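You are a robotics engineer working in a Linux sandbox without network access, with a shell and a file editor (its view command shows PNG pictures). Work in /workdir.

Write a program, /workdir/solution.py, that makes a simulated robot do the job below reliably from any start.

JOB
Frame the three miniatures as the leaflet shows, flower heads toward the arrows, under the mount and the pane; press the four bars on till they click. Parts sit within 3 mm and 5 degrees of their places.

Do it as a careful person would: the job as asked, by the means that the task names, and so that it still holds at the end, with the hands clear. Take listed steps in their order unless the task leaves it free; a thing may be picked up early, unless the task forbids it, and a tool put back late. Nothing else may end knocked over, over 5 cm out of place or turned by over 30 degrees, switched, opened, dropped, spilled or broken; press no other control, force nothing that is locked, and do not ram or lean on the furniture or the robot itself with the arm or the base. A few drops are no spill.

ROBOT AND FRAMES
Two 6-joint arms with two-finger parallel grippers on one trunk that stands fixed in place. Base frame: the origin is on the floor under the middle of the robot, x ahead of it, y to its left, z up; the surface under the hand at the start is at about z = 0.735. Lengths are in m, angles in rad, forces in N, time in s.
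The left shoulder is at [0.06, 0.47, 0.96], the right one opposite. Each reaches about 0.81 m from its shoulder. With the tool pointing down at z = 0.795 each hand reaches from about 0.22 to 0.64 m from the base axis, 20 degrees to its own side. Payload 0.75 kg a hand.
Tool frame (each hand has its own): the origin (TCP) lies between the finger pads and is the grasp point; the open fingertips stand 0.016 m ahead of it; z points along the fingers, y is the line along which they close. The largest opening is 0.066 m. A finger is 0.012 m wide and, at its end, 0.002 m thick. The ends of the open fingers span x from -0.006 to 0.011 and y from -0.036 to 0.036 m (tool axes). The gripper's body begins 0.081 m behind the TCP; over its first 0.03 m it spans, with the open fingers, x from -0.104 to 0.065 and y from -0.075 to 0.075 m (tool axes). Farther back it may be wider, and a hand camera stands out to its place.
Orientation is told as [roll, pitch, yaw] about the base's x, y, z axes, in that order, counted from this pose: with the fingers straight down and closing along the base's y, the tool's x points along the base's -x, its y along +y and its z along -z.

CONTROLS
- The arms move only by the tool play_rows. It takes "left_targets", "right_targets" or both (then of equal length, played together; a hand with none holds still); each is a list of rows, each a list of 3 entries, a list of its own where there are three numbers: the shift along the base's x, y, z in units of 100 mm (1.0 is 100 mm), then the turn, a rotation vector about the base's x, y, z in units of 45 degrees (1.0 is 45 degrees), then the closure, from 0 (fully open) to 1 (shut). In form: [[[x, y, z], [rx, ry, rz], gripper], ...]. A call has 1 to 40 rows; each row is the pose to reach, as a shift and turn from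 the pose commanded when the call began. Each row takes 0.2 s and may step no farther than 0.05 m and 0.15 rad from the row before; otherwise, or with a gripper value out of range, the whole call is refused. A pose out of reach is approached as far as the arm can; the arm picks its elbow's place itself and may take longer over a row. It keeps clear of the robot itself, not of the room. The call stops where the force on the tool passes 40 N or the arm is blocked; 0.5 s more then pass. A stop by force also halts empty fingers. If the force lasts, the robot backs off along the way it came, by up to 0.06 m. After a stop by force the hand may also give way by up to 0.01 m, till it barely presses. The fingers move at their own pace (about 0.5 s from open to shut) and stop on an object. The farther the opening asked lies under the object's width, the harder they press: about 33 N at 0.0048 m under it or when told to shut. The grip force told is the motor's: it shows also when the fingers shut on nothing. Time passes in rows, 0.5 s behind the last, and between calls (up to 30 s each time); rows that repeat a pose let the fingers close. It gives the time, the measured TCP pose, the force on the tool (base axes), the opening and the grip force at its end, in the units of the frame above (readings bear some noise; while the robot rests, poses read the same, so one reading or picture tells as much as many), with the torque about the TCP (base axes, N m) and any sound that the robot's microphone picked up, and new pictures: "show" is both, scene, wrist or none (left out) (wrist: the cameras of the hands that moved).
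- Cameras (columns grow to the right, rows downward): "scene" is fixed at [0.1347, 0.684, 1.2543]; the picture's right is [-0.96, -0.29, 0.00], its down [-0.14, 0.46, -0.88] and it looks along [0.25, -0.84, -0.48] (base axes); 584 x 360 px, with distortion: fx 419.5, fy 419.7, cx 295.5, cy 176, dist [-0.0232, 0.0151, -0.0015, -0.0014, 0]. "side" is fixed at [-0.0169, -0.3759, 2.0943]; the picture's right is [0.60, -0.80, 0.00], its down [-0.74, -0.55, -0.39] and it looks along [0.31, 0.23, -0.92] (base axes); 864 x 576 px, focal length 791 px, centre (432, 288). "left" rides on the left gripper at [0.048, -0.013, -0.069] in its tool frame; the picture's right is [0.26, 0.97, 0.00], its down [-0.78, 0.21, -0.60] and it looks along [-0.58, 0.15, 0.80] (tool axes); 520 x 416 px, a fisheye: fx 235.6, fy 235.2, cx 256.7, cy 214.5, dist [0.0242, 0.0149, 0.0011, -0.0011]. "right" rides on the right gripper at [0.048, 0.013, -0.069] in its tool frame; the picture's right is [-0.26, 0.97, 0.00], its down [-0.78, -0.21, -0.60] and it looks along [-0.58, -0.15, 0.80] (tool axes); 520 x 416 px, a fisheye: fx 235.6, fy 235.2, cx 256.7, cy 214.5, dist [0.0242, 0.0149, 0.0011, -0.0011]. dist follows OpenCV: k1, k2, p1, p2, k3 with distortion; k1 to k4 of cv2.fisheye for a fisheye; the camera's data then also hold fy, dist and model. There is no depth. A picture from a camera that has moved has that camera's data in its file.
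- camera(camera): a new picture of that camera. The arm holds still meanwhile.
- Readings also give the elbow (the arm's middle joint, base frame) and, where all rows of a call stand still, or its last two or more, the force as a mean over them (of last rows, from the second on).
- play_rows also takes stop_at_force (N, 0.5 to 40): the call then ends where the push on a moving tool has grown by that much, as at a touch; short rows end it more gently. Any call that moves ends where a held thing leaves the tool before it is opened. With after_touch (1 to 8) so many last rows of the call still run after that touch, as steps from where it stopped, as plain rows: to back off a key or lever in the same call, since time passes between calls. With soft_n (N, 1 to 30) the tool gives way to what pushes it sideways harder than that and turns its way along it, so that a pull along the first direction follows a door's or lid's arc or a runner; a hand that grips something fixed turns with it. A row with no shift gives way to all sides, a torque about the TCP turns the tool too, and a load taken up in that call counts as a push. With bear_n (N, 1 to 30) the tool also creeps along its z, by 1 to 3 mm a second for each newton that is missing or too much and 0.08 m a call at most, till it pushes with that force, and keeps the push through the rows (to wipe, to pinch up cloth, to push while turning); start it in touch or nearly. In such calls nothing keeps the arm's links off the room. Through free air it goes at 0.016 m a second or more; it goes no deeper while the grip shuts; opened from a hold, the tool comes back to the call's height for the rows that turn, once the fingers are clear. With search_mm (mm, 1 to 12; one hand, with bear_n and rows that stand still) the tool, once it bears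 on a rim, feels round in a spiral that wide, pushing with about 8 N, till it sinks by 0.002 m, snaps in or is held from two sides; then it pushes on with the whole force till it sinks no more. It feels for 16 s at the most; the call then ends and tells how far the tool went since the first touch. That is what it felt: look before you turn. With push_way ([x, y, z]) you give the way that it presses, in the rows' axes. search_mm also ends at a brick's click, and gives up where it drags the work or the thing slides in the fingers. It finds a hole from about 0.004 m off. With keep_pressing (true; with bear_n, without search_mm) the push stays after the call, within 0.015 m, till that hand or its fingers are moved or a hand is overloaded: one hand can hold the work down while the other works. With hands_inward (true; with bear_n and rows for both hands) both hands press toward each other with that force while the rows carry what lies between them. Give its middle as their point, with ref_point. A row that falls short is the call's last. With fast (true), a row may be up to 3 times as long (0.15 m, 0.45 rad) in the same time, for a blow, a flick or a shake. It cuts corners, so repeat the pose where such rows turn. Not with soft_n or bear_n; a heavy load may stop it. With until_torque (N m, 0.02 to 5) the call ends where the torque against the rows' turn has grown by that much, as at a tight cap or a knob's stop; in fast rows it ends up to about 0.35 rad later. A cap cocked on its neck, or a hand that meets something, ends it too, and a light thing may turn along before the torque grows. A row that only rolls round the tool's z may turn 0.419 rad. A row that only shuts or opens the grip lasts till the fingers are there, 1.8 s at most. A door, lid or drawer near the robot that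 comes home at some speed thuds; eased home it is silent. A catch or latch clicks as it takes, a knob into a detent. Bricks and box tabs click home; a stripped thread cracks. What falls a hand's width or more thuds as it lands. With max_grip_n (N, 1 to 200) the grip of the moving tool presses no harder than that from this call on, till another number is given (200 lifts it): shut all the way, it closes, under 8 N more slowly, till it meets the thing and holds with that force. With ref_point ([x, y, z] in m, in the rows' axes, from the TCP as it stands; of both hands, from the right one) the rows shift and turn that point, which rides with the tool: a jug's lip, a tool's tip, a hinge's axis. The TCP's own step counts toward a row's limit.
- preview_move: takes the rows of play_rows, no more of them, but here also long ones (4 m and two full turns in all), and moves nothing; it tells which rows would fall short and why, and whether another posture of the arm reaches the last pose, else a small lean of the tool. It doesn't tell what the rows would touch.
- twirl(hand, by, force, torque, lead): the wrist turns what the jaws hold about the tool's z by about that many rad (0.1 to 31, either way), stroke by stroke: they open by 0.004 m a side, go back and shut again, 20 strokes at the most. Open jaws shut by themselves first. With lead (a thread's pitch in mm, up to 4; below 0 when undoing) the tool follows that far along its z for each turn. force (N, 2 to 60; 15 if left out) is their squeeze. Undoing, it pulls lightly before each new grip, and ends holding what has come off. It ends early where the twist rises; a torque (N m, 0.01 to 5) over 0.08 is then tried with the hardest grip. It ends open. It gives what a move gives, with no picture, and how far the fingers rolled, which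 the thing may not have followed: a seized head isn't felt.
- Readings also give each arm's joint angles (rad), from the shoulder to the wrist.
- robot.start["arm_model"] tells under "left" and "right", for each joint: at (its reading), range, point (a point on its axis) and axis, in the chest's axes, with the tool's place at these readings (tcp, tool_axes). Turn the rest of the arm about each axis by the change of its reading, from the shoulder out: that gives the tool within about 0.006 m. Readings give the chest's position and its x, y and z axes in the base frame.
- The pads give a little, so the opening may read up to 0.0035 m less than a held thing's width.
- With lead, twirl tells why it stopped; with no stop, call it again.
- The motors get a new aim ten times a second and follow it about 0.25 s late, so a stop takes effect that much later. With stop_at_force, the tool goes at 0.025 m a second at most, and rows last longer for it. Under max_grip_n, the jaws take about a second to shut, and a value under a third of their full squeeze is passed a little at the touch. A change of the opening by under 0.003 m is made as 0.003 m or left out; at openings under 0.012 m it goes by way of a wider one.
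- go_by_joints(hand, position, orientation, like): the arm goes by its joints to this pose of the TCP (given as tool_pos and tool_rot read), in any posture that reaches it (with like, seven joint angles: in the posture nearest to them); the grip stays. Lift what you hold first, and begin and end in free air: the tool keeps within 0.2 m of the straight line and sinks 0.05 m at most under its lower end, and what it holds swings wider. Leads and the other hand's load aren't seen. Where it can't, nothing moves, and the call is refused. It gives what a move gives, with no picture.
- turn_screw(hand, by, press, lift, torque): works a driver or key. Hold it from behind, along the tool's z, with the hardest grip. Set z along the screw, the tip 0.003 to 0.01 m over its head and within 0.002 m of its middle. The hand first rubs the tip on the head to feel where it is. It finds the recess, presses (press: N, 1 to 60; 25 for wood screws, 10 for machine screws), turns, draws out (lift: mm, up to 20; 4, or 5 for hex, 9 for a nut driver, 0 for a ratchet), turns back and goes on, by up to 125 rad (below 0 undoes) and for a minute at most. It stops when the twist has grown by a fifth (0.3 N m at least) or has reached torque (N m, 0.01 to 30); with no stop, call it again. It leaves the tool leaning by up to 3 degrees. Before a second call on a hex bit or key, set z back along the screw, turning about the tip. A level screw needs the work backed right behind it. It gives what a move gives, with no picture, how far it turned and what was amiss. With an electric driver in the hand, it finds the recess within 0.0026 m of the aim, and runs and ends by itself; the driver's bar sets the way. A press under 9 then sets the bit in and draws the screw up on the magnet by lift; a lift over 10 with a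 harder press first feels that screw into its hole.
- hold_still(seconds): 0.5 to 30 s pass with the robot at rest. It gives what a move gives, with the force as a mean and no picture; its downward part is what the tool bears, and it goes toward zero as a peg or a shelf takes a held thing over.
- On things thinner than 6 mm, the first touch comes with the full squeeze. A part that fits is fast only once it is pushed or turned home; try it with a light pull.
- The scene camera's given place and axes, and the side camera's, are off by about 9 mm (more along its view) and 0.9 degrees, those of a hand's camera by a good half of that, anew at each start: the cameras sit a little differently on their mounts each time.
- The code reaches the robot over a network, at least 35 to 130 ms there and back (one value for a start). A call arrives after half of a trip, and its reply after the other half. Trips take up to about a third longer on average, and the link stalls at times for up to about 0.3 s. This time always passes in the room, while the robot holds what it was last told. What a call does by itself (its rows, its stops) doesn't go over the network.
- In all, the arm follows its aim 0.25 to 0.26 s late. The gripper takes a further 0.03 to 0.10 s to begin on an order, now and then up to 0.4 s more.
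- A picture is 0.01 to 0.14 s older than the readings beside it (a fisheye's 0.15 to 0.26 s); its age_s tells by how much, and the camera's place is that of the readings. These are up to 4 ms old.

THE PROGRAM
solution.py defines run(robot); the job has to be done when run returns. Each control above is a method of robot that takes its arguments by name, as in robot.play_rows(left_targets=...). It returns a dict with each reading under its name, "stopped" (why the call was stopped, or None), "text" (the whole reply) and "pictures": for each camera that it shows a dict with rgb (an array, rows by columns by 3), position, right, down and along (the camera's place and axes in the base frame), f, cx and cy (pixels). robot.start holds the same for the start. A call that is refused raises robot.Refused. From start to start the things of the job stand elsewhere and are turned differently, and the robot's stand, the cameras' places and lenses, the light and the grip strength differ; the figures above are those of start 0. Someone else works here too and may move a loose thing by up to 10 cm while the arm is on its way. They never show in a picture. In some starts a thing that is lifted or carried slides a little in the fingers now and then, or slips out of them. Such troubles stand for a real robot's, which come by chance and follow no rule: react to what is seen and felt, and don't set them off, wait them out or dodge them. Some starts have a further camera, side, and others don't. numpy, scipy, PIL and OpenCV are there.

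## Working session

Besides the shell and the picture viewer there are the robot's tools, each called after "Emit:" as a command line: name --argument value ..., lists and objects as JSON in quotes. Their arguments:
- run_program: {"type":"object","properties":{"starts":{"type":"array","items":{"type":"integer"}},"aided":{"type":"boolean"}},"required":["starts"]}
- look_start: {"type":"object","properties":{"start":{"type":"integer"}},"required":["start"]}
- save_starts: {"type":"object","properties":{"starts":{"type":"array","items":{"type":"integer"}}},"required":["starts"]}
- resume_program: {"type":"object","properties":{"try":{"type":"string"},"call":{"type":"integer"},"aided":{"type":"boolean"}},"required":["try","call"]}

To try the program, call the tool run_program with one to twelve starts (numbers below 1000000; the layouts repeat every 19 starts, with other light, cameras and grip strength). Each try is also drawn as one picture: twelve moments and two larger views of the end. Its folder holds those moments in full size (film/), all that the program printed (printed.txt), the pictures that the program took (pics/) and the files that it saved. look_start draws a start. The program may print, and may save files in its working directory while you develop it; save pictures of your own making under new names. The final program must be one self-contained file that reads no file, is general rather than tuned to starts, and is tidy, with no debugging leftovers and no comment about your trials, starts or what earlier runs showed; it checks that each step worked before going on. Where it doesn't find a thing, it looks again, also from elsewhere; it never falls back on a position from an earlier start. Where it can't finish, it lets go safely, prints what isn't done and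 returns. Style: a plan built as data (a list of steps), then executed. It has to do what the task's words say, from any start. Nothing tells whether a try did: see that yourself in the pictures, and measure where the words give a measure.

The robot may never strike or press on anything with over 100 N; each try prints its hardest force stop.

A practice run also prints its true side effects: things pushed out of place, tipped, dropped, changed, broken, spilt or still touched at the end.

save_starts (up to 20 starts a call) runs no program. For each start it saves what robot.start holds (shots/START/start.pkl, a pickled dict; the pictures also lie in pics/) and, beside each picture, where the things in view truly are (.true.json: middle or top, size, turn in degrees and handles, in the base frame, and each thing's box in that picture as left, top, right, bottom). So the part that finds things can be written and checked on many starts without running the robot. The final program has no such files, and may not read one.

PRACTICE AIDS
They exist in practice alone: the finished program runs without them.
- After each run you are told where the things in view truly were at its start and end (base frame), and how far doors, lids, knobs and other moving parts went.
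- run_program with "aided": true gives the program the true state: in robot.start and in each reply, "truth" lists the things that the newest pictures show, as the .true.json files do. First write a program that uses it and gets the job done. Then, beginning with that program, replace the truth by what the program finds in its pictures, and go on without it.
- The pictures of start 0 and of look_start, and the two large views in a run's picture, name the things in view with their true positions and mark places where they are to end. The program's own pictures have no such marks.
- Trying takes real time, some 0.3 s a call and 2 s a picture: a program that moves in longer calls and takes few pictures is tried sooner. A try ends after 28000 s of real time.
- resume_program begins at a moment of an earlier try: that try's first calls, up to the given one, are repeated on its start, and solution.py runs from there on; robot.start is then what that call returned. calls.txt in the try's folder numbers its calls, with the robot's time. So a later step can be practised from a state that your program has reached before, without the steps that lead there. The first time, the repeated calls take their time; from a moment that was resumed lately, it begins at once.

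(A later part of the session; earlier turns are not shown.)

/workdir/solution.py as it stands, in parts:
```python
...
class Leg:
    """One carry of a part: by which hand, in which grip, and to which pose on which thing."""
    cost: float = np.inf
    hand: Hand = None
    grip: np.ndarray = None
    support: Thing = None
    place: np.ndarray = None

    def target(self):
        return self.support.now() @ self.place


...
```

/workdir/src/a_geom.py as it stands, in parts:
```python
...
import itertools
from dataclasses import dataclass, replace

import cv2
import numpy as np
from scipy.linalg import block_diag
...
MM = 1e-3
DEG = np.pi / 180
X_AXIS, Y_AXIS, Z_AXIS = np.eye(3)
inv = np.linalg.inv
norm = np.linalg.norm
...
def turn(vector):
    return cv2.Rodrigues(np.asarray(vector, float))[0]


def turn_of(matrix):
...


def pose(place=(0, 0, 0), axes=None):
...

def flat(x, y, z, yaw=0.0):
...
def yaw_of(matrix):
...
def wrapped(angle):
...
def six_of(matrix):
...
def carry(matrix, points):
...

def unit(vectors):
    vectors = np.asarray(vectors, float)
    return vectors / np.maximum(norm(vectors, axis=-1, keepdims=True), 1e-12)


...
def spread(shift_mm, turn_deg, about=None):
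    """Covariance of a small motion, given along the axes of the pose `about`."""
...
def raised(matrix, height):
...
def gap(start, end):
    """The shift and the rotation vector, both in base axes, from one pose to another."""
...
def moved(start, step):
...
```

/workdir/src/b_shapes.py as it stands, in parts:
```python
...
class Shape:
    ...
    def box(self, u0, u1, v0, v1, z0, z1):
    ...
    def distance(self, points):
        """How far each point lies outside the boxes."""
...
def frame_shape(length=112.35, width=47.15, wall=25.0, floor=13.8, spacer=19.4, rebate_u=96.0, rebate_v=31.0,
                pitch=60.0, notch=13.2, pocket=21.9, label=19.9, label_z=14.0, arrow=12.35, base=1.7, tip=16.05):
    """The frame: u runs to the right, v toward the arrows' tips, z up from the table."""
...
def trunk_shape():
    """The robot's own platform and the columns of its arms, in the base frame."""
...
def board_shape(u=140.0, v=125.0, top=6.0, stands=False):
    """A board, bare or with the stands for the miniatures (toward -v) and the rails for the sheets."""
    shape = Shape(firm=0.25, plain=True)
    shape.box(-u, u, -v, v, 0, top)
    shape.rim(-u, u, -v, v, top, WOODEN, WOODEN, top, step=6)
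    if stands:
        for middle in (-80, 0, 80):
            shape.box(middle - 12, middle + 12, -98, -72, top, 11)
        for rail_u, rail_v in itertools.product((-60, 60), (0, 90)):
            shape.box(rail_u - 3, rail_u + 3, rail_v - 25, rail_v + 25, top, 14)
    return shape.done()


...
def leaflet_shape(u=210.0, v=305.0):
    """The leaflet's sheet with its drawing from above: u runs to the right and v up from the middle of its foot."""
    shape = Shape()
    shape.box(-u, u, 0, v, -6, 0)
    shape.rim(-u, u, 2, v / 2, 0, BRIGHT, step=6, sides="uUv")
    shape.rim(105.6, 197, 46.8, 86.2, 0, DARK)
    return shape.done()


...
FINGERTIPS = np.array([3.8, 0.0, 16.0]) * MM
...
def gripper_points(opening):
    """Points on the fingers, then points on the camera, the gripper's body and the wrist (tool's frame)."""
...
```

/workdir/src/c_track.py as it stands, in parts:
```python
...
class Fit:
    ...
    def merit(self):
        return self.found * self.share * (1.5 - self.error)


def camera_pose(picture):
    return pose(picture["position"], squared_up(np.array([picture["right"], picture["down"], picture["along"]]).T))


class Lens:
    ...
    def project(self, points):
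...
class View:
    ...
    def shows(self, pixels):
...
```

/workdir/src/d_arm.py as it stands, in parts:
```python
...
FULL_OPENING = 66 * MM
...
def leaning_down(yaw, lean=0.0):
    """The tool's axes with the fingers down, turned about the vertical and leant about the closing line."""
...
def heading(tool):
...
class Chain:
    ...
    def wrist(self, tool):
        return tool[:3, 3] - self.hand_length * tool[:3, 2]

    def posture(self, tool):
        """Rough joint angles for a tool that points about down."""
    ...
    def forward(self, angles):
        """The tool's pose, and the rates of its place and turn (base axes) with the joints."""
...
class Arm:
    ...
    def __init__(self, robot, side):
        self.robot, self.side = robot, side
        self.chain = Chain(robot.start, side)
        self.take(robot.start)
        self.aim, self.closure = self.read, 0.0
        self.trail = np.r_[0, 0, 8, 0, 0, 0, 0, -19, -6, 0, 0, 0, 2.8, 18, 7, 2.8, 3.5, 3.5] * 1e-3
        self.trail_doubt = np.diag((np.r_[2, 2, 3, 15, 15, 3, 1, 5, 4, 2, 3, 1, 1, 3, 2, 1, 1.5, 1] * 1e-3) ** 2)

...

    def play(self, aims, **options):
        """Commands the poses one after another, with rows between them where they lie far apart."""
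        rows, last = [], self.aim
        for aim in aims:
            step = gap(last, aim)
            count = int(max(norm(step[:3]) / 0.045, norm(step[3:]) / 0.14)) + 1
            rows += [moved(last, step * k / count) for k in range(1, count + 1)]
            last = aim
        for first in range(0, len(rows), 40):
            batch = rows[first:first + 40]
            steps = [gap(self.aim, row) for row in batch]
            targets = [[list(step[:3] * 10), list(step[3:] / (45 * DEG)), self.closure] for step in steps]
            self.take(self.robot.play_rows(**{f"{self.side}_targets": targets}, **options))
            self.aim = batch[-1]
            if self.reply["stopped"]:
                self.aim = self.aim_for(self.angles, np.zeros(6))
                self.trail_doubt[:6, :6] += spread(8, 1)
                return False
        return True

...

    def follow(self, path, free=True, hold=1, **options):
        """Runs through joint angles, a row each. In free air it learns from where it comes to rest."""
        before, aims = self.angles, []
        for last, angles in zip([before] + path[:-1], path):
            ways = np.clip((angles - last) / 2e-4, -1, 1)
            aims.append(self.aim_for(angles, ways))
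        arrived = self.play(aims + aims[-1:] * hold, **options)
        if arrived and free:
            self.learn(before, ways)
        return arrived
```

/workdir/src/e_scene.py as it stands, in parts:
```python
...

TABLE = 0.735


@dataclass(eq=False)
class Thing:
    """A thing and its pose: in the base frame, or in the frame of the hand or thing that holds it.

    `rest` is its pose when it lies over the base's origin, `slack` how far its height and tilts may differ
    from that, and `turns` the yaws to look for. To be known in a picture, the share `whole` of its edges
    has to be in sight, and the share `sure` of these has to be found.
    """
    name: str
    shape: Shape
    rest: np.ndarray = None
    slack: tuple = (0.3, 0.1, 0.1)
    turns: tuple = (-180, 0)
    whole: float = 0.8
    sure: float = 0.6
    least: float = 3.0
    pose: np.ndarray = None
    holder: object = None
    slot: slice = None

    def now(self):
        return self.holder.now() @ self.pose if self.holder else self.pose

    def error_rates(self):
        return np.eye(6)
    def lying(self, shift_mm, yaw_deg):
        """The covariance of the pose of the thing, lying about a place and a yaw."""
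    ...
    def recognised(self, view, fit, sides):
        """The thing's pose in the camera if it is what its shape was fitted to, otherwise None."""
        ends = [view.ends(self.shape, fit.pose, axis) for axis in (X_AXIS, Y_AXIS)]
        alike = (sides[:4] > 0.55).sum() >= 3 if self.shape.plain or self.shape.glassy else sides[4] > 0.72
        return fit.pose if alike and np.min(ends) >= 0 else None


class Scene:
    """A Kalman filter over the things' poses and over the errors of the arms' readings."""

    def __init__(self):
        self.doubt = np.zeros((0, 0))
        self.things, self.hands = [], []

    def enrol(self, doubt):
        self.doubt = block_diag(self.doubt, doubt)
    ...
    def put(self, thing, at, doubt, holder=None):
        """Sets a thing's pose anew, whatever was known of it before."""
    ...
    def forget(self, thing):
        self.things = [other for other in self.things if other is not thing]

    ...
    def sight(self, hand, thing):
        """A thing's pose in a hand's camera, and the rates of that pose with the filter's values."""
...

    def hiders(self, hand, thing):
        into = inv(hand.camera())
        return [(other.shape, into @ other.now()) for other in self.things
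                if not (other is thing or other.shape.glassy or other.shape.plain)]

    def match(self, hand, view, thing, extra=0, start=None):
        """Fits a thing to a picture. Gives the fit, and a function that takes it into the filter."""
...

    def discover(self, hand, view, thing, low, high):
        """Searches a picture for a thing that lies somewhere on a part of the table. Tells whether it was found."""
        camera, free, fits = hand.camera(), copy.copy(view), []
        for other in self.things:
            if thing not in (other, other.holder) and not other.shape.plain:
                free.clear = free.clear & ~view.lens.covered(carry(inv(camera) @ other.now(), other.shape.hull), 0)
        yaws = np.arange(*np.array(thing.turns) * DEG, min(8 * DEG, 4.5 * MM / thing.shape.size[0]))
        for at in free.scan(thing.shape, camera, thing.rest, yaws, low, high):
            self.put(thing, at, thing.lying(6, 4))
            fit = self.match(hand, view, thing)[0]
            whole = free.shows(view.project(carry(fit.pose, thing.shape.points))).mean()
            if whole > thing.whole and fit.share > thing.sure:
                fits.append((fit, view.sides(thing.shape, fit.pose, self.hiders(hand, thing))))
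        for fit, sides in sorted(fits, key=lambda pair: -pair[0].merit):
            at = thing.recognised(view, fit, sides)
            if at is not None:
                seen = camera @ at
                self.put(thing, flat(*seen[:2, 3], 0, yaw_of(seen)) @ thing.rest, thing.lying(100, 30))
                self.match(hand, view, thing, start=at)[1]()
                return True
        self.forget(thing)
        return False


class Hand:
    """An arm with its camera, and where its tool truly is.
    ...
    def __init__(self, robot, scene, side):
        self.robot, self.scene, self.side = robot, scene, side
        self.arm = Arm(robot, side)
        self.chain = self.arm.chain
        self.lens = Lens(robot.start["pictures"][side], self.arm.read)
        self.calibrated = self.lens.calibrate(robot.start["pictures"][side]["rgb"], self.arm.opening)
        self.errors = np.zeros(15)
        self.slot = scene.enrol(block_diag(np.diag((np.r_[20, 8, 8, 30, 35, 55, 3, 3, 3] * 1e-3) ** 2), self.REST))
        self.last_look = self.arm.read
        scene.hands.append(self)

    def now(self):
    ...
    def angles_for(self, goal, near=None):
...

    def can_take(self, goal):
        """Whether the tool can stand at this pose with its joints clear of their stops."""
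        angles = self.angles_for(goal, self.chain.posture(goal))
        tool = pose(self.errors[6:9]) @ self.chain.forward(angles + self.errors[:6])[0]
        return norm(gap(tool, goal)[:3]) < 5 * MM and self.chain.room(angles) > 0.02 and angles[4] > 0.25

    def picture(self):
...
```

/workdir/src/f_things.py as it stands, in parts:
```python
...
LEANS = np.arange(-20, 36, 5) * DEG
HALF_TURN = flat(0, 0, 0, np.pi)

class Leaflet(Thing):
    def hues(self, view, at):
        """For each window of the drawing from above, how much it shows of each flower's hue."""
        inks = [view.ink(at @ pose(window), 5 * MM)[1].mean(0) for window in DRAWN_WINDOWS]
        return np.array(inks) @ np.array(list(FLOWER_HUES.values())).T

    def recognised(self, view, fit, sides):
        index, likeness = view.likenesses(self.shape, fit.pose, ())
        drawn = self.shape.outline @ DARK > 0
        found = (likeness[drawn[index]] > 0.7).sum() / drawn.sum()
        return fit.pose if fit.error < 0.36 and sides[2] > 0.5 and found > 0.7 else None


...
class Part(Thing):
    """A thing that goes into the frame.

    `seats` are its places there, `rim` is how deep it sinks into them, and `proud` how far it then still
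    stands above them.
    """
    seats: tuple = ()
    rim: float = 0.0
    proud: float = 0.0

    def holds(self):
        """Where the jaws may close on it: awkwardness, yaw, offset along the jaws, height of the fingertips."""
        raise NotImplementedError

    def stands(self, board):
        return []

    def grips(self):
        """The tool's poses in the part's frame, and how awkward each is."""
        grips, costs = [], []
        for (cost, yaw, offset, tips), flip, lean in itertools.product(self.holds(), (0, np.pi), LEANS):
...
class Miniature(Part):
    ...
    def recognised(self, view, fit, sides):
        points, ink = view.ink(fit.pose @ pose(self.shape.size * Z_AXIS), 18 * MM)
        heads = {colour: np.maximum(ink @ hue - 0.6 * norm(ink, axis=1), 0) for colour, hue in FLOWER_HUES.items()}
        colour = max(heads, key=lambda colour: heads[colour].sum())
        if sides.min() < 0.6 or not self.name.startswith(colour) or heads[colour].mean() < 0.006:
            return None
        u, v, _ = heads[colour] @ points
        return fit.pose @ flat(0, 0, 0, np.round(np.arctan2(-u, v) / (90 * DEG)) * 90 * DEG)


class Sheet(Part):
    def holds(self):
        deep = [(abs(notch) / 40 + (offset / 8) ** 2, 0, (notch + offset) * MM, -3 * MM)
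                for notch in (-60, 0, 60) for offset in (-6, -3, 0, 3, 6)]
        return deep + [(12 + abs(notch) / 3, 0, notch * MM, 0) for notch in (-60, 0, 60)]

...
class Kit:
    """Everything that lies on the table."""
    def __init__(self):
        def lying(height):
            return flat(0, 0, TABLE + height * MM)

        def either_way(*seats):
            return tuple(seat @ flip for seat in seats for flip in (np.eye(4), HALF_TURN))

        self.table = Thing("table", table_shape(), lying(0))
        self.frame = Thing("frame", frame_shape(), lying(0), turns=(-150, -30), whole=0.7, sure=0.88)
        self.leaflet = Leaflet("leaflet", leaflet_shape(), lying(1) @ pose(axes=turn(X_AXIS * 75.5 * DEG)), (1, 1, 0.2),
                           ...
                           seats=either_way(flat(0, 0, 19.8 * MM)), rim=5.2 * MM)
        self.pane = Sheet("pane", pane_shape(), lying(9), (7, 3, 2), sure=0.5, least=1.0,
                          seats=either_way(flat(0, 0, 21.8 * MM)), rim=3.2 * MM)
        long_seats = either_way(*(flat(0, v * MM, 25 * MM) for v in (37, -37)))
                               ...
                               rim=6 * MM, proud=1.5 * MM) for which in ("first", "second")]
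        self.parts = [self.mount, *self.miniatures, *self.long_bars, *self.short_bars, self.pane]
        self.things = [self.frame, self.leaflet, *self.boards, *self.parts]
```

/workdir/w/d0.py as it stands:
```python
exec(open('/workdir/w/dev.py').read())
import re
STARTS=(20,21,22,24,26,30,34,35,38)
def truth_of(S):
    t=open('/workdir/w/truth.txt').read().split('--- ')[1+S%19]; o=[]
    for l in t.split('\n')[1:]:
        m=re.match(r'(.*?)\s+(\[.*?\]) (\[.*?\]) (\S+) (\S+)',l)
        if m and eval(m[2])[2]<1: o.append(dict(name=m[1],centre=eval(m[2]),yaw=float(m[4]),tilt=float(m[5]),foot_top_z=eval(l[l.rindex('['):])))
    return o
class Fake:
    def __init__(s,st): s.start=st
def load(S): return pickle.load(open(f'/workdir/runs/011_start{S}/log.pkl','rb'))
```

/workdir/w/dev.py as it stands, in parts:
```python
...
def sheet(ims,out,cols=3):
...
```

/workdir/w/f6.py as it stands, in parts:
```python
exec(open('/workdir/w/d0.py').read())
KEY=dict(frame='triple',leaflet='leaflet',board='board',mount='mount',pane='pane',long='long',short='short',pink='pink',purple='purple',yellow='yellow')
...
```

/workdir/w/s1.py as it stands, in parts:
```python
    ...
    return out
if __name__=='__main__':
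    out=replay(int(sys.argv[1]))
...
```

```bash
cd /workdir; python3 - <<'P'
def sub(f,a,b):
    s=open(f).read(); assert s.count(a)==1,(f,a,s.count(a)); open(f,'w').write(s.replace(a,b))
f='src/a_geom.py'
sub(f,'from dataclasses import dataclass, replace\n','from dataclasses import dataclass\nfrom functools import partial\nfrom typing import Callable\n')
sub(f,'''def unit(vectors):''','''def carry_all(matrices, points):
    """The points as they lie at each of some poses."""
    return points @ matrices[..., :3, :3].swapaxes(-1, -2) + matrices[..., None, :3, 3]


def lattice(*ranges):
    return np.stack(np.meshgrid(*ranges, indexing="ij"), -1)


def unit(vectors):''')
f='src/b_shapes.py'
sub(f,'shape.box(-u, u, 0, v, -6, 0)','shape.box(-u, u, 0, v, -60, 0)')
f='src/c_track.py'
sub(f,'''        return self.found * self.share * (1.5 - self.error)
''','''        return self.found * self.share * (1.5 - self.error)

    def offset(self, other):
        """About how many pixels the edges of the shape at another pose lie from the fitted ones."""
        step = six_of(inv(other) @ self.pose)
        return np.sqrt(step @ self.information @ step / max(self.found, 1))
''')
f='src/d_arm.py'
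sub(f,'return tool[:3, 3] - self.hand_length * tool[:3, 2]','return tool[..., :3, 3] - self.hand_length * tool[..., :3, 2]')
sub(f,'''        self.aim, self.closure = self.read, 0.0
''','''        self.aim, self.closure, self.snaps = self.read, 0.0, 0
''')
sub(f,'''        """Commands the poses one after another, with rows between them where they lie far apart."""''','''        """Commands the poses one after another, with rows between them. Tells whether all were played."""''')
sub(f,'def play(self, aims, **options):','def play(self, aims):')
sub(f,'''targets}, **options))
            self.aim = batch[-1]
            if self.reply["stopped"]:''','''targets}))
            self.aim = batch[-1]
            self.snaps += "snap" in self.reply["text"]
            if self.reply["stopped"] or "out of reach" in self.reply["text"]:''')
sub(f,'def follow(self, path, free=True, hold=1, **options):','def follow(self, path, free=True):')
sub(f,'self.play(aims + aims[-1:] * hold, **options)','self.play(aims + aims[-1:])')
f='src/e_scene.py'
sub(f,'''class Scene:''','''class Scene:''')
sub(f,'''        return fit.pose if alike and np.min(ends) >= 0 else None
''','''        return fit.pose if alike and np.min(ends) >= 0 else None

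    def confirmed(self, view, fits):
        """Whether the fits to a close picture bear out that the thing lies where it is thought to."""
        return self in fits
''')
sub(f,'''    def hiders(self''','''    def besides(self, *things):
        return [other for other in self.things if other not in things]

    def hiders(self''')
sub(f,'''        return [(other.shape, into @ other.now()) for other in self.things
                if not (other is thing or other.shape.glassy or other.shape.plain)]''','''        return [(other.shape, into @ other.now()) for other in self.besides(thing)
                if not (other.shape.glassy or other.shape.plain)]''')
sub(f,'self.things = [other for other in self.things if other is not thing]','self.things = self.besides(thing)')
sub(f,'''    def discover(self''','''    def track(self, hand, view, thing, leeway=None):
        """Takes a picture of a thing into the filter, with some leeway if that fits better. Gives the fit, if any.

        The pictures of a held thing are all alike, so they count only where they show a change.
        """
        fit, accept = self.match(hand, view, thing)
        if leeway is not None:
            wide, accept_wide = self.match(hand, view, thing, leeway)
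            if wide.merit > 1.1 * fit.merit + 1:
                fit, accept = wide, accept_wide
        if fit.found < 10 or fit.share < thing.enough:
            return None
        if thing.holder is not hand:
            accept()
        elif fit.offset(self.sight(hand, thing)[0]) > 0.35:
            doubt = self.doubt[thing.slot, thing.slot].copy()
            accept()
            self.put(thing, thing.pose, doubt, hand)
        return fit

    def discover(self''')
sub(f,'''    has to be in sight, and the share `sure` of these has to be found.
''','''    has to be in sight, and the share `sure` of these has to be found. To be followed, `enough` have to be.
''')
sub(f,'''    sure: float = 0.6
''','''    sure: float = 0.6
    enough: float = 0.55
''')
sub(f,'''    def can_take(self, goal):
        """Whether the tool can stand at this pose with its joints clear of their stops."""
        angles = self.angles_for(goal, self.chain.posture(goal))
        tool = pose(self.errors[6:9]) @ self.chain.forward(angles + self.errors[:6])[0]
        return norm(gap(tool, goal)[:3]) < 5 * MM and self.chain.room(angles) > 0.02 and angles[4] > 0.25
''','''    def can_take(self, goal, opening):
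        """Whether the tool can stand at this pose, with the joints clear of their stops and the hand of the trunk."""
        angles = self.angles_for(goal, self.chain.posture(goal))
        tool = pose(self.errors[6:9]) @ self.chain.forward(angles + self.errors[:6])[0]
        gripper = carry(self.chain.forward(angles)[0], np.vstack(gripper_points(opening)))
        return (norm(gap(tool, goal)[:3]) < 5 * MM and self.chain.room(angles) > 0.02 and angles[4] > 0.25
                and TRUNK.distance(gripper).min() > 6 * MM)

    def load(self):
        return next((thing for thing in self.scene.things if thing.holder is self), None)

    def bulk(self):
        """Points on the gripper and on what it holds, in the tool's frame."""
        load = self.load()
        return np.vstack([*gripper_points(FULL_OPENING), *([carry(load.pose, load.shape.hull)] if load else [])])
''')
sub(f,'''        self.last_look = self.arm.read
        scene.hands''','''        self.last_look, self.shunned = self.arm.read, []
        scene.hands''')
sub(f,'TABLE = 0.735\n','TABLE = 0.735\nTRUNK = trunk_shape()\n')
f='src/f_things.py'
sub(f,'''class Leaflet(Thing):''','''class Frame(Thing):
    def confirmed(self, view, fits):
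        """What lies in the frame hides many of its edges, but is evidence, too."""
        shares = [fit.share for thing, fit in fits.items() if self in (thing, thing.holder) and fit.found > 25]
        return max(shares, default=0) > 0.65


class Leaflet(Thing):''')
sub(f,'''    stands above them.
    """''','''    stands above them. It is `seated` once it was seen there, and `fast` once it was felt flat or heard to click.
    """''')
sub(f,'''    proud: float = 0.0

''','''    proud: float = 0.0
    seated: bool = False
    fast: bool = False

''')
sub(f,'''    def stands(self, board):
        return []

''','''    def confirmed(self, view, fits):
        return self in fits and min(view.ends(self.shape, fits[self].pose, X_AXIS)) >= 0

    def misfit(self, target):
        """How far its lower corners lie from a target's: the most sideways, the least and the most in height."""
        offsets = carry(inv(target) @ self.now(), self.shape.corners) - self.shape.corners
        return np.abs(offsets[:, :2]).max(), offsets[:, 2].min(), offsets[:, 2].max()

''')
sub(f,'''
    def stands(self, board):
        return [(board, stand @ flip) for stand in SHEET_STANDS for flip in (np.eye(4), HALF_TURN)]
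''','')
sub(f,'''        return fit.pose @ flat(0, 0, 0, np.round(np.arctan2(-u, v) / (90 * DEG)) * 90 * DEG)
''','''        return fit.pose @ flat(0, 0, 0, np.round(np.arctan2(-u, v) / (90 * DEG)) * 90 * DEG)

    def confirmed(self, view, fits):
        if self not in fits or not view.shows(view.project(carry(fits[self].pose, 0.8 * self.shape.hull))).all():
            return self in fits
        at = self.recognised(view, fits[self], np.ones(5))
        return at is not None and np.allclose(at, fits[self].pose)
''')
sub(f,'''        self.frame = Thing("frame", frame_shape(), lying(0), turns=(-150, -30), whole=0.7, sure=0.88)''','''        self.trunk = Thing("trunk", TRUNK, np.eye(4))
        self.frame = Frame("frame", frame_shape(), lying(0), turns=(-150, -30), whole=0.7, sure=0.88, enough=0.45)''')
sub(f,'''sure=0.5, least=1.0,
                          seats=either_way(flat(0, 0, 21.8 * MM)), rim=3.2 * MM)''','''sure=0.5, enough=0.5, least=1.0,
                          seats=either_way(flat(0, 0, 21.8 * MM)), rim=3.2 * MM, proud=3 * MM)''')
sub(f,'''        self.parts = [self.mount, *self.miniatures, *self.long_bars, *self.short_bars, self.pane]
        self.things = [self.frame, self.leaflet, *self.boards, *self.parts]
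''','''        self.bars = self.long_bars + self.short_bars
        self.parts = [self.mount, *self.miniatures, *self.bars, self.pane]
''')
P
cat > src/g_move.py <<'P'
# ---------------------------------------------------------------- paths

CRUISE = TABLE + 0.07
LONGEST_REACH = 0.587


def distances(points, things, farthest=0.03):
    """How far each point lies from the nearest of the things, up to a limit."""
    least = np.full(points.shape[:-1], farthest)
    for thing in things:
        local = carry(inv(thing.now()), points)
        near = ((local > thing.shape.hull[0] - farthest) & (local < thing.shape.hull[-1] + farthest)).all(-1)
        least[near] = np.minimum(least[near], thing.shape.distance(local[near]))
    return least


def joint_path(hand, tools, angles):
    path = [angles]
    for tool in tools:
        path.append(hand.angles_for(tool, path[-1]))
    return path[1:]


def line(start, goal, step=0.02):
    way = gap(start, goal)
    count = max(2, int(max(norm(way[:3]) / step, norm(way[3:]) / 0.12)) + 1)
    return [moved(start, way * k / count) for k in range(1, count + 1)]


def arc(chain, start, goal, bulge, long_way):
    """Poses along an arc round the shoulder that bulges along x, with the hand spinning the short or the long way."""
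    ends = []
    for tool in (start, goal):
        wrist = chain.wrist(tool) - chain.shoulder
        ends.append(np.array([np.hypot(*wrist[:2]), np.arctan2(wrist[1], wrist[0]), wrist[2], heading(tool)]))
    leans = [turn(-Z_AXIS * heading(tool)) @ tool[:3, :3] for tool in (start, goal)]
    lean = turn_of(leans[1] @ leans[0].T)
    way = ends[1] - ends[0]
    way[3] = wrapped(way[3]) - long_way * np.copysign(2 * np.pi, wrapped(way[3]))
    length = norm(way[:3] * [1, 0.6, 1]) + 3 * abs(bulge)
    count = int(max(length / 0.04, np.hypot(way[3], norm(lean)) / 0.13)) + 2
    tools = []
    for share in np.arange(1, count + 1) / count:
        radius, bearing, height, yaw = ends[0] + share * way
        axes = turn(Z_AXIS * yaw) @ turn(lean * share) @ leans[0]
        ahead = radius * np.cos(bearing) + bulge * np.sin(np.pi * share) ** 0.6
        wrist = chain.shoulder + [ahead, radius * np.sin(bearing), height]
        tools.append(pose(wrist + chain.hand_length * axes[:, 2], axes))
    return np.array(tools)


def flight(hand, goal):
    """The joint path up, over and down to a pose that keeps clearest of the things. None if there is none."""
    start, bulk, obstacles = hand.now(), hand.bulk(), hand.scene.besides(hand.load())
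    over = [raised(tool, max(0, CRUISE - carry(tool, bulk)[:, 2].min())) for tool in (start, goal)]
    rise = line(start, over[0]) if over[0][2, 3] > start[2, 3] + 2 * MM else []
    fall = line(over[1], goal) if over[1][2, 3] > goal[2, 3] + 2 * MM else []
    options = []
    for bulge, long_way in itertools.product((0, -0.04, 0.04, -0.09, 0.09, -0.15), (False, True)):
        tools = arc(hand.chain, *over, bulge, long_way)
        room = distances(carry_all(tools, bulk), obstacles).min(1)
        reach = norm(hand.chain.wrist(tools) - hand.chain.shoulder, axis=1)
        if room.min() > min(0.004, room[0] - MM, room[-1] - MM) and reach.max() < LONGEST_REACH + 0.012:
            options.append((len(tools) + (np.maximum(0.025 - room, 0) ** 2).sum() / 0.005 ** 2, tools))
    for _, tools in sorted(options, key=lambda option: option[0]):
        path = joint_path(hand, [*rise, *tools, *fall], hand.arm.angles)
        if all(hand.chain.room(angles) > 0 for angles in path[len(rise):]):
            return path
    return None
P
cat > src/h_plan.py <<'P'
# ---------------------------------------------------------------- choosing hands, grips and resting places

LEG_COST = 10.0
TOUCH_OPENING = 4 * MM


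@dataclass
class Leg:
    """One carry of a part: by which hand, in which grip, and to which pose on which thing."""
    hand: Hand
    grip: np.ndarray
    support: Thing
    place: np.ndarray

    def target(self):
        return self.support.now() @ self.place


def strain(hand, wrists):
    """A cost for how far the arm has to stretch; endless beyond its reach."""
    reach = norm(wrists - hand.chain.shoulder, axis=-1)
    return np.where(reach > LONGEST_REACH, np.inf, (np.maximum(reach - 0.52, 0) / 0.03) ** 2)


def hindrance(tools, opening, things):
    """A cost for how near the gripper comes to the things; endless where it would run into them."""
    fingers, body = (carry_all(tools, points) for points in gripper_points(opening))
    by_fingers, by_body = distances(fingers + 2 * MM * Z_AXIS, things).min(-1), distances(body, things).min(-1)
    cost = np.interp(by_fingers / MM, (-2, 0, 0.8, 2, 3), (200, 60, 5, 1, 0))
    cost += (np.maximum(20 * MM - by_body, 0) / (6 * MM)) ** 2
    return np.where((by_fingers < -2 * MM) | (by_body < 8 * MM), np.inf, cost)


def mistrust(hand, tools):
    """A cost for poses like those where this hand was in trouble."""
    cost = np.zeros(len(tools))
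    for tool in hand.shunned:
        near = norm(tools[:, :3, 3] - tool[:3, 3], axis=1) < 0.03
        cost += 6 * near * np.exp(-(norm(tools[:, :3, :3] - tool[:3, :3], axis=(1, 2)) / 0.25) ** 2)
    return cost


def free_places(scene, kit, part):
    """The level places among the known things, on the table or on a board, that have room for a part."""
    others, cell = scene.besides(part, kit.table, kit.trunk), 5 * MM
    grid = lattice(np.arange(0.1, 0.8, cell), np.arange(-0.7, 0.7, cell), [TABLE])[:, :, 0]
    bounds = ConvexHull(np.vstack([carry(thing.now(), thing.shape.hull)[:, :2] for thing in others])).equations
    level = np.where(distances(grid + 3 * MM * Z_AXIS, others) < 2 * MM, 6 * MM, 0)
    level[distances(grid + 14 * MM * Z_AXIS, others) < 7 * MM] = np.nan
    level[(grid[..., :2] @ bounds[:, :2].T + bounds[:, 2]).max(-1) > 0] = np.nan
    places = np.array([flat(x, y, TABLE, yaw) for x, y, yaw in itertools.product(
        np.arange(0.26, 0.6, 0.02), np.arange(-0.4, 0.41, 0.02), np.arange(8) * np.pi / 4)])
    footprint = lattice(*(np.linspace(-half, half, int(half / cell) + 2) for half in part.shape.size[:2] + 6 * MM), [0])
    cells = np.rint((carry_all(places, footprint.reshape(-1, 3)) - grid[0, 0]) / cell).astype(int)
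    heights = level[cells[..., 0], cells[..., 1]]
    return [(kit.table, inv(kit.table.now()) @ raised(place, height[0]))
            for place, height in zip(places, heights) if np.ptp(height) == 0]


def free_stands(scene, kit, sheet):
    """The stands of the pictures' board that have room for a sheet."""
    others = [part for part in kit.parts if part in scene.besides(sheet)]
    return [(board, stand @ flip) for board in kit.boards if board in scene.things and len(board.shape.boxes) > 1
            for stand in SHEET_STANDS for flip in (np.eye(4), HALF_TURN)
            if distances(carry(board.now() @ stand, sheet.shape.points), others).min() > 6 * MM]


def resting_places(scene, kit, part):
    return (free_stands if isinstance(part, Sheet) else free_places)(scene, kit, part)


def cheapest_chain(cost, awkward, final):
    """The cheapest chain of up to three legs from place 0 to a final place, given a cost for each place and hold.

    Gives its cost and its legs as (from, hold, to).
    """
    to_go, choices = np.where(final, 0, np.inf), []
    for _ in range(3):
        onward = cost + to_go[:, None]
        totals = cost + onward.min(0) + awkward + LEG_COST
        choices.append((totals.argmin(1), onward.argmin(0)))
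        to_go = np.where(final, 0, totals.min(1))
    place, chain = 0, []
    for holds, ends in reversed(choices):
        if not final[place]:
            chain.append((place, holds[place], ends[holds[place]]))
            place = chain[-1][2]
    return to_go[0], chain


def route(scene, part, goals, rests=()):
    """The cost and the first leg of the easiest way to one of the goals, by way of resting places if need be."""
    places, hands, others = [(part, np.eye(4)), *goals, *rests], scene.hands, scene.besides(part)
    poses = np.array([support.now() @ place for support, place in places])
    grips, awkward = part.grips()
    if part.holder in hands:
        grips, awkward = np.vstack([grips, [inv(part.pose)]]), np.r_[awkward, 5]
    cost = np.stack([strain(hand, carry_all(poses, hand.chain.wrist(grips))) for hand in hands], 1)
    weighed, tried = set(), set()
    if part.holder in hands:
        cost[0] = np.inf
        cost[0, hands.index(part.holder), -1] = 0
        weighed.add(0)
    final = np.isin(np.arange(len(places)), 1 + np.arange(len(goals)))
    while True:
        total, chain = cheapest_chain(cost.reshape(len(places), -1), np.tile(awkward, len(hands)), final)
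        if np.isinf(total):
            return total, None
        stops = {(place, *divmod(hold, len(grips))) for start, hold, end in chain for place in (start, end)}
        unweighed = {stop[0] for stop in stops} - weighed
        for place in unweighed:
            tools = poses[place] @ grips
            cost[place] += hindrance(tools, part.opening, others) + [mistrust(hand, tools) for hand in hands]
        weighed |= unweighed
        if not unweighed:
            if stops <= tried:
                side, grip = divmod(chain[0][1], len(grips))
                return total, Leg(hands[side], grips[grip], *places[chain[0][2]])
            for place, side, grip in stops - tried:
                if not (place == 0 and part.holder in hands or hands[side].can_take(poses[place] @ grips[grip], part.opening)):
                    cost[place, side, grip] = np.inf
            tried |= stops


def best_touch(scene, points, usual=None):
    """The hand, and the tool's axes, that suit best to push down on some points with the shut fingertips."""
    turns = list(itertools.product(np.arange(12) * 30 * DEG, LEANS[LEANS >= 0]))
    axes = np.array([leaning_down(*angles) for angles in turns])
    tools = np.array([[touching(point, each) for each in axes] for point in points])
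    options = []
    for hand in scene.hands:
        cost = (np.array(turns)[:, 1] / (12 * DEG)) ** 2 + 2 * (hand is not usual)
        cost += 0.3 * norm(axes - hand.now()[:3, :3], axis=(1, 2))
        for each in tools:
            cost += strain(hand, hand.chain.wrist(each)) + mistrust(hand, each)
            cost += hindrance(raised(each, 5 * MM), TOUCH_OPENING, scene.things)
        options += [(value, hand, k) for k, value in enumerate(cost) if value < np.inf]
    for _, hand, k in sorted(options, key=lambda option: option[0]):
        if all(hand.can_take(tool, TOUCH_OPENING) for tool in tools[:, k]):
            return hand, axes[k]
    return None, None


def touching(point, axes):
    """The tool's pose with the lowest edge of its shut fingertips at a point."""
    return pose(point - axes @ (FINGERTIPS + X_AXIS * np.clip(-40 * MM * axes[2, 0], -5 * MM, 5 * MM)), axes)
P
cat > w/p1.py <<'P'
exec(open('/workdir/w/d0.py').read())
def build(S):
    st=pickle.load(open(f'/workdir/shots/{S}/start.pkl','rb')); sc=Scene(); H=[Hand(Fake(st),sc,s) for s in('left','right')]; K=Kit(); tiny=spread(.01,.01)
    for t in(K.table,K.trunk): sc.put(t,t.rest,tiny)
    L,Sh=list(K.long_bars),list(K.short_bars)
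    for t in truth_of(S):
        n=t['name']; c=np.array(t['centre']); y=t['yaw']*DEG; z=t['foot_top_z'][0]; at=flat(c[0],c[1],z,y)
        if 'triple' in n: th=K.frame
        elif 'for pictures' in n: th=K.boards[0]; th.shape=board_shape(stands=True)
        elif 'board' in n: th=K.boards[1]
        elif 'leaflet' in n:
            if K.leaflet in sc.things: continue
            th=K.leaflet; at=flat(c[0]-.06,c[1],0,y)@th.rest
        elif 'miniature' in n: k=['pink','purple','yellow'].index(n.split()[0]); th=K.miniatures[k]; th.seats=(flat(.06*(k-1),0,.0138),)
        elif 'mount' in n: th=K.mount
        elif 'pane' in n: th=K.pane
        elif 'long' in n: th=L.pop(0); at=flat(c[0],c[1],max(c[2]-.0063,TABLE+.006*(t['tilt']>0)),y)
        elif 'short' in n: th=Sh.pop(0); at=flat(c[0],c[1],max(c[2]-.0063,TABLE+.006*(t['tilt']>0)),y+np.pi/2)
        else: continue
        sc.put(th,at,tiny)
    return sc,H,K
if __name__=='__main__':
  for S in [int(a) for a in sys.argv[1:]] or range(19):
    sc,H,K=build(S); t0=time.time(); s='%d:'%S; tiny=spread(.01,.01)
    if S==16: K.frame.pose=pose((-.08,0,0))@K.frame.pose
    for p in K.miniatures+[K.mount,K.pane]+K.bars:
        s+=' '+''.join(w[:2] for w in p.name.split()[:2])+'['
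        for k in range(4):
            taken=[q.pose[:3,3] for q in K.bars if q.seated]
            goals=[(K.frame,x) for x in p.seats if all(norm(x[:3,3]-t)>.01 for t in taken)]
            c,leg=route(sc,p,goals)
            if c>2*LEG_COST: c,leg=route(sc,p,goals,resting_places(sc,K,p))
            if leg is None: s+='NONE'; break
            s+='%s%.0f/%.0f'%(leg.hand.side[0],c-10,np.arcsin(-leg.grip[2,0])/DEG*-1)
            sc.put(p,leg.place,tiny,leg.support)
            if leg.support is K.frame: p.seated=True; break
            s+='(%d,%d,%d) '%(*(p.now()[:2,3]*1e3),yaw_of(p.now())/DEG)
        if p in K.bars or p is K.pane:
            h,ax=best_touch(sc,[carry(p.now(),p.shape.size*Z_AXIS)]); s+=' '+(h.side[0].upper()+'%.0f'%(np.arccos(-ax[2,2])/DEG) if h else 'NOTOUCH')
        s+=']'
    print(s,'%.0fs'%(time.time()-t0),flush=True)
P
export OMP_NUM_THREADS=1 OPENBLAS_NUM_THREADS=1; (timeout 550 python3 w/p1.py 0 1 2 3 4 5 6 7 8 > /tmp/o1 2>&1 & timeout 550 python3 w/p1.py 9 10 11 12 13 14 15 16 17 18 > /tmp/o2 2>&1; wait); cat /tmp/o1 /tmp/o2
```

```text
0: pimi[r4/25] pumi[l10/10(340,-19,-90) r0/0] yemi[l10/10(340,-19,90) r0/0] mo[l7/30] pa[l6/35 R0] filo[r3/20 R5] selo[r0/0 R0] fish[r2/25 R0] sesh[r1/15 R10] 3s
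1: pimi[l0/10] pumi[l2/20] yemi[l5/30] mo[l2/20] pa[l1/20 R5] filo[r0/5 R0] selo[r1/10 R10] fish[r0/0 R0] sesh[r6/30 L0] 3s
2: pimi[r1/20] pumi[l9/35] yemi[r7/30] mo[l5/30] pa[l5/25 R0] filo[r0/0 R0] selo[r0/0 R0] fish[r0/0 R0] sesh[r1/15 R10] 2s
3: pimi[r4/30] pumi[NONE] yemi[NONE] mo[NONE] pa[l26/15(394,176,-86) r13/35 R10] filo[r0/5 R0] selo[r2/15 R15] fish[r3/20 R0] sesh[r4/25 R20] 3s
4: pimi[l4/25] pumi[l8/30] yemi[l11/0(340,40,-90) r1/20] mo[l5/25] pa[l5/25 R20] filo[r1/10 R15] selo[r3/25 R25] fish[r0/10 R5] sesh[r11/0(340,-39,90) l1/20 L15] 3s
5: pimi[l2/20] pumi[l5/30] yemi[l10/0(300,0,90) r0/0] mo[l3/20] pa[l3/20 R0] filo[NONE R10] selo[r0/0 R0] fish[r0/5 R0] sesh[r4/25 L10] 3s
6: pimi[l15/10(400,20,-90) r5/25] pumi[l12/10(400,20,-90) r2/20] yemi[l12/20(400,-19,-90) r0/10] mo[l13/35] pa[l11/35 R15] filo[r0/10 R10] selo[r2/20 R20] fish[r0/0 R0] sesh[r15/20(380,-39,-90) l3/30 L20] 5s
7: pimi[l0/5] pumi[l1/10] yemi[l3/25] mo[l1/15] pa[l1/15 L10] filo[r3/25 L0] selo[r6/35 L15] fish[r2/25 R15] sesh[l0/0 L0] 2s
8: pimi[l0/0] pumi[l0/0] yemi[l1/10] mo[l0/0] pa[l0/0 L0] filo[r2/0 L0] selo[r3/20 L5] fish[r1/10 R5] sesh[r10/0(280,0,-90) l0/0 L0] 3s
9: pimi[l0/0] pumi[l2/0] yemi[l2/5] mo[l0/0] pa[l0/0 L0] filo[r0/10 L0] selo[r1/10 L0] fish[l1/15 L0] sesh[r0/0 R0] 2s
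10: pimi[l11/15(280,180,0) l0/0] pumi[l10/10(280,180,0) l0/0] yemi[l11/15(260,60,-135) l0/10] mo[l0/0] pa[l0/0 L0] filo[r1/15 L0] selo[r1/15 L0] fish[NONE L25] sesh[r0/0 R0] 17s
11: pimi[r6/30] pumi[l12/20(400,-39,-135) r0/5] yemi[l11/20(400,-39,-135) r0/5] mo[l16/10(424,114,-89) r6/25] pa[l20/20(424,114,-89) r5/25 R5] filo[r0/0 R0] selo[r0/10 R10] fish[r0/0 R0] sesh[r7/30 R20] 4s
12: pimi[l3/25] pumi[l8/30] yemi[l10/0(300,20,-90) r0/5] mo[l4/25] pa[l4/25 R0] filo[r0/0 R0] selo[r1/-5 R10] fish[r0/0 R0] sesh[r2/25 L15] 3s
13: pimi[l2/20] pumi[l5/30] yemi[l10/0(320,20,-90) r0/10] mo[l3/20] pa[l3/20 R15] filo[r1/15 R10] selo[r2/15 R20] fish[r0/0 R0] sesh[r11/0(340,-19,90) l1/15 L10] 3s
14: pimi[l0/5] pumi[l1/15] yemi[l3/25] mo[l1/15] pa[l1/15 L10] filo[r2/20 L5] selo[r6/35 L15] fish[l0/0 L0] sesh[r2/20 R15] 2s
15: pimi[l0/0] pumi[l0/10] yemi[l2/25] mo[l0/10] pa[l0/10 L10] filo[r0/10 L5] selo[r4/15 L10] fish[l0/0 L0] sesh[r0/5 R0] 2s
16: pimi[l4/25] pumi[l9/35] yemi[l14/10(420,40,-90) r4/25] mo[l5/30] pa[l8/30 R20] filo[r1/15 R15] selo[r5/25 R25] fish[r0/10 R10] sesh[NONE R0] 3s
17: pimi[r2/20] pumi[l10/5(300,-19,90) r0/0] yemi[r7/30] mo[r9/30] pa[l8/35 R0] filo[r0/0 R0] selo[r0/5 R0] fish[r0/0 R0] sesh[r2/20 R15] 2s
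18: pimi[l1/10] pumi[l3/25] yemi[l7/30] mo[l2/15] pa[l2/15 L20] filo[r2/15 L15] selo[r7/20 L20] fish[l0/5 L0] sesh[r1/15 R10] 2s
```

```bash
cd /workdir; cat > /tmp/q.py <<'P'
__name__='x'
exec(open('/workdir/w/p1.py').read())
sc,H,K=build(3); p=K.miniatures[1]; grips,awk=p.grips()
tools=K.frame.now()@p.seats[0]@grips
hd=hindrance(tools,p.opening,sc.besides(p)); st=strain(H[1],H[1].chain.wrist(tools)); o=np.argsort(hd+st+awk)[:8]
for k in o: print(grips[k][:3,3]*1e3,np.arcsin(grips[k][2,0])/DEG,hd[k],st[k],awk[k],H[1].can_take(tools[k],p.opening))
for th in sc.besides(p):
    print(th.name,np.isinf(hindrance(tools,p.opening,[th])).mean())
print(len(free_places(sc,K,p)))
P
python3 /tmp/q.py; python3 w/mont.py /tmp/m.png 2 1.3 shots/3/pics/*scene.png shots/16/pics/*scene.png shots/5/pics/*scene.png shots/10/pics/*scene.png
```

```text
[ 6.52  0.   17.17] 10.0 0.0 0.732624963883305 0.25 True
[ 4.81  0.   16.97] 14.999999999999998 0.0 0.34370248022773914 0.703125 True
[ 7.81  0.   16.97] 14.999999999999998 0.3582642417462374 0.28588751249714467 0.5625 True
[ 3.52  0.   17.17] 10.0 0.0 0.8280079757569847 0.390625 True
[ 6.04  0.   16.65] 20.0 0.0 0.08226312798670755 1.140625 True
[ 5.18  0.   17.24] 5.0 0.0 1.4351380773872402 0.0625 True
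[ 2.18  0.   17.24] 5.0 0.0 1.573350492938084 0.203125 True
[ 7.21  0.   16.21] 25.0 0.21978076208137276 0.00022769827041660607 1.703125 True
table 0.0
trunk 0.0
frame 0.5083333333333333
pink miniature 0.0
yellow miniature 0.0
mount 0.0
pane 0.0
first long bar 0.0
second long bar 0.0
first short bar 0.0
second short bar 0.0
one board 0.0
other board 0.0
leaflet 0.05
212
```

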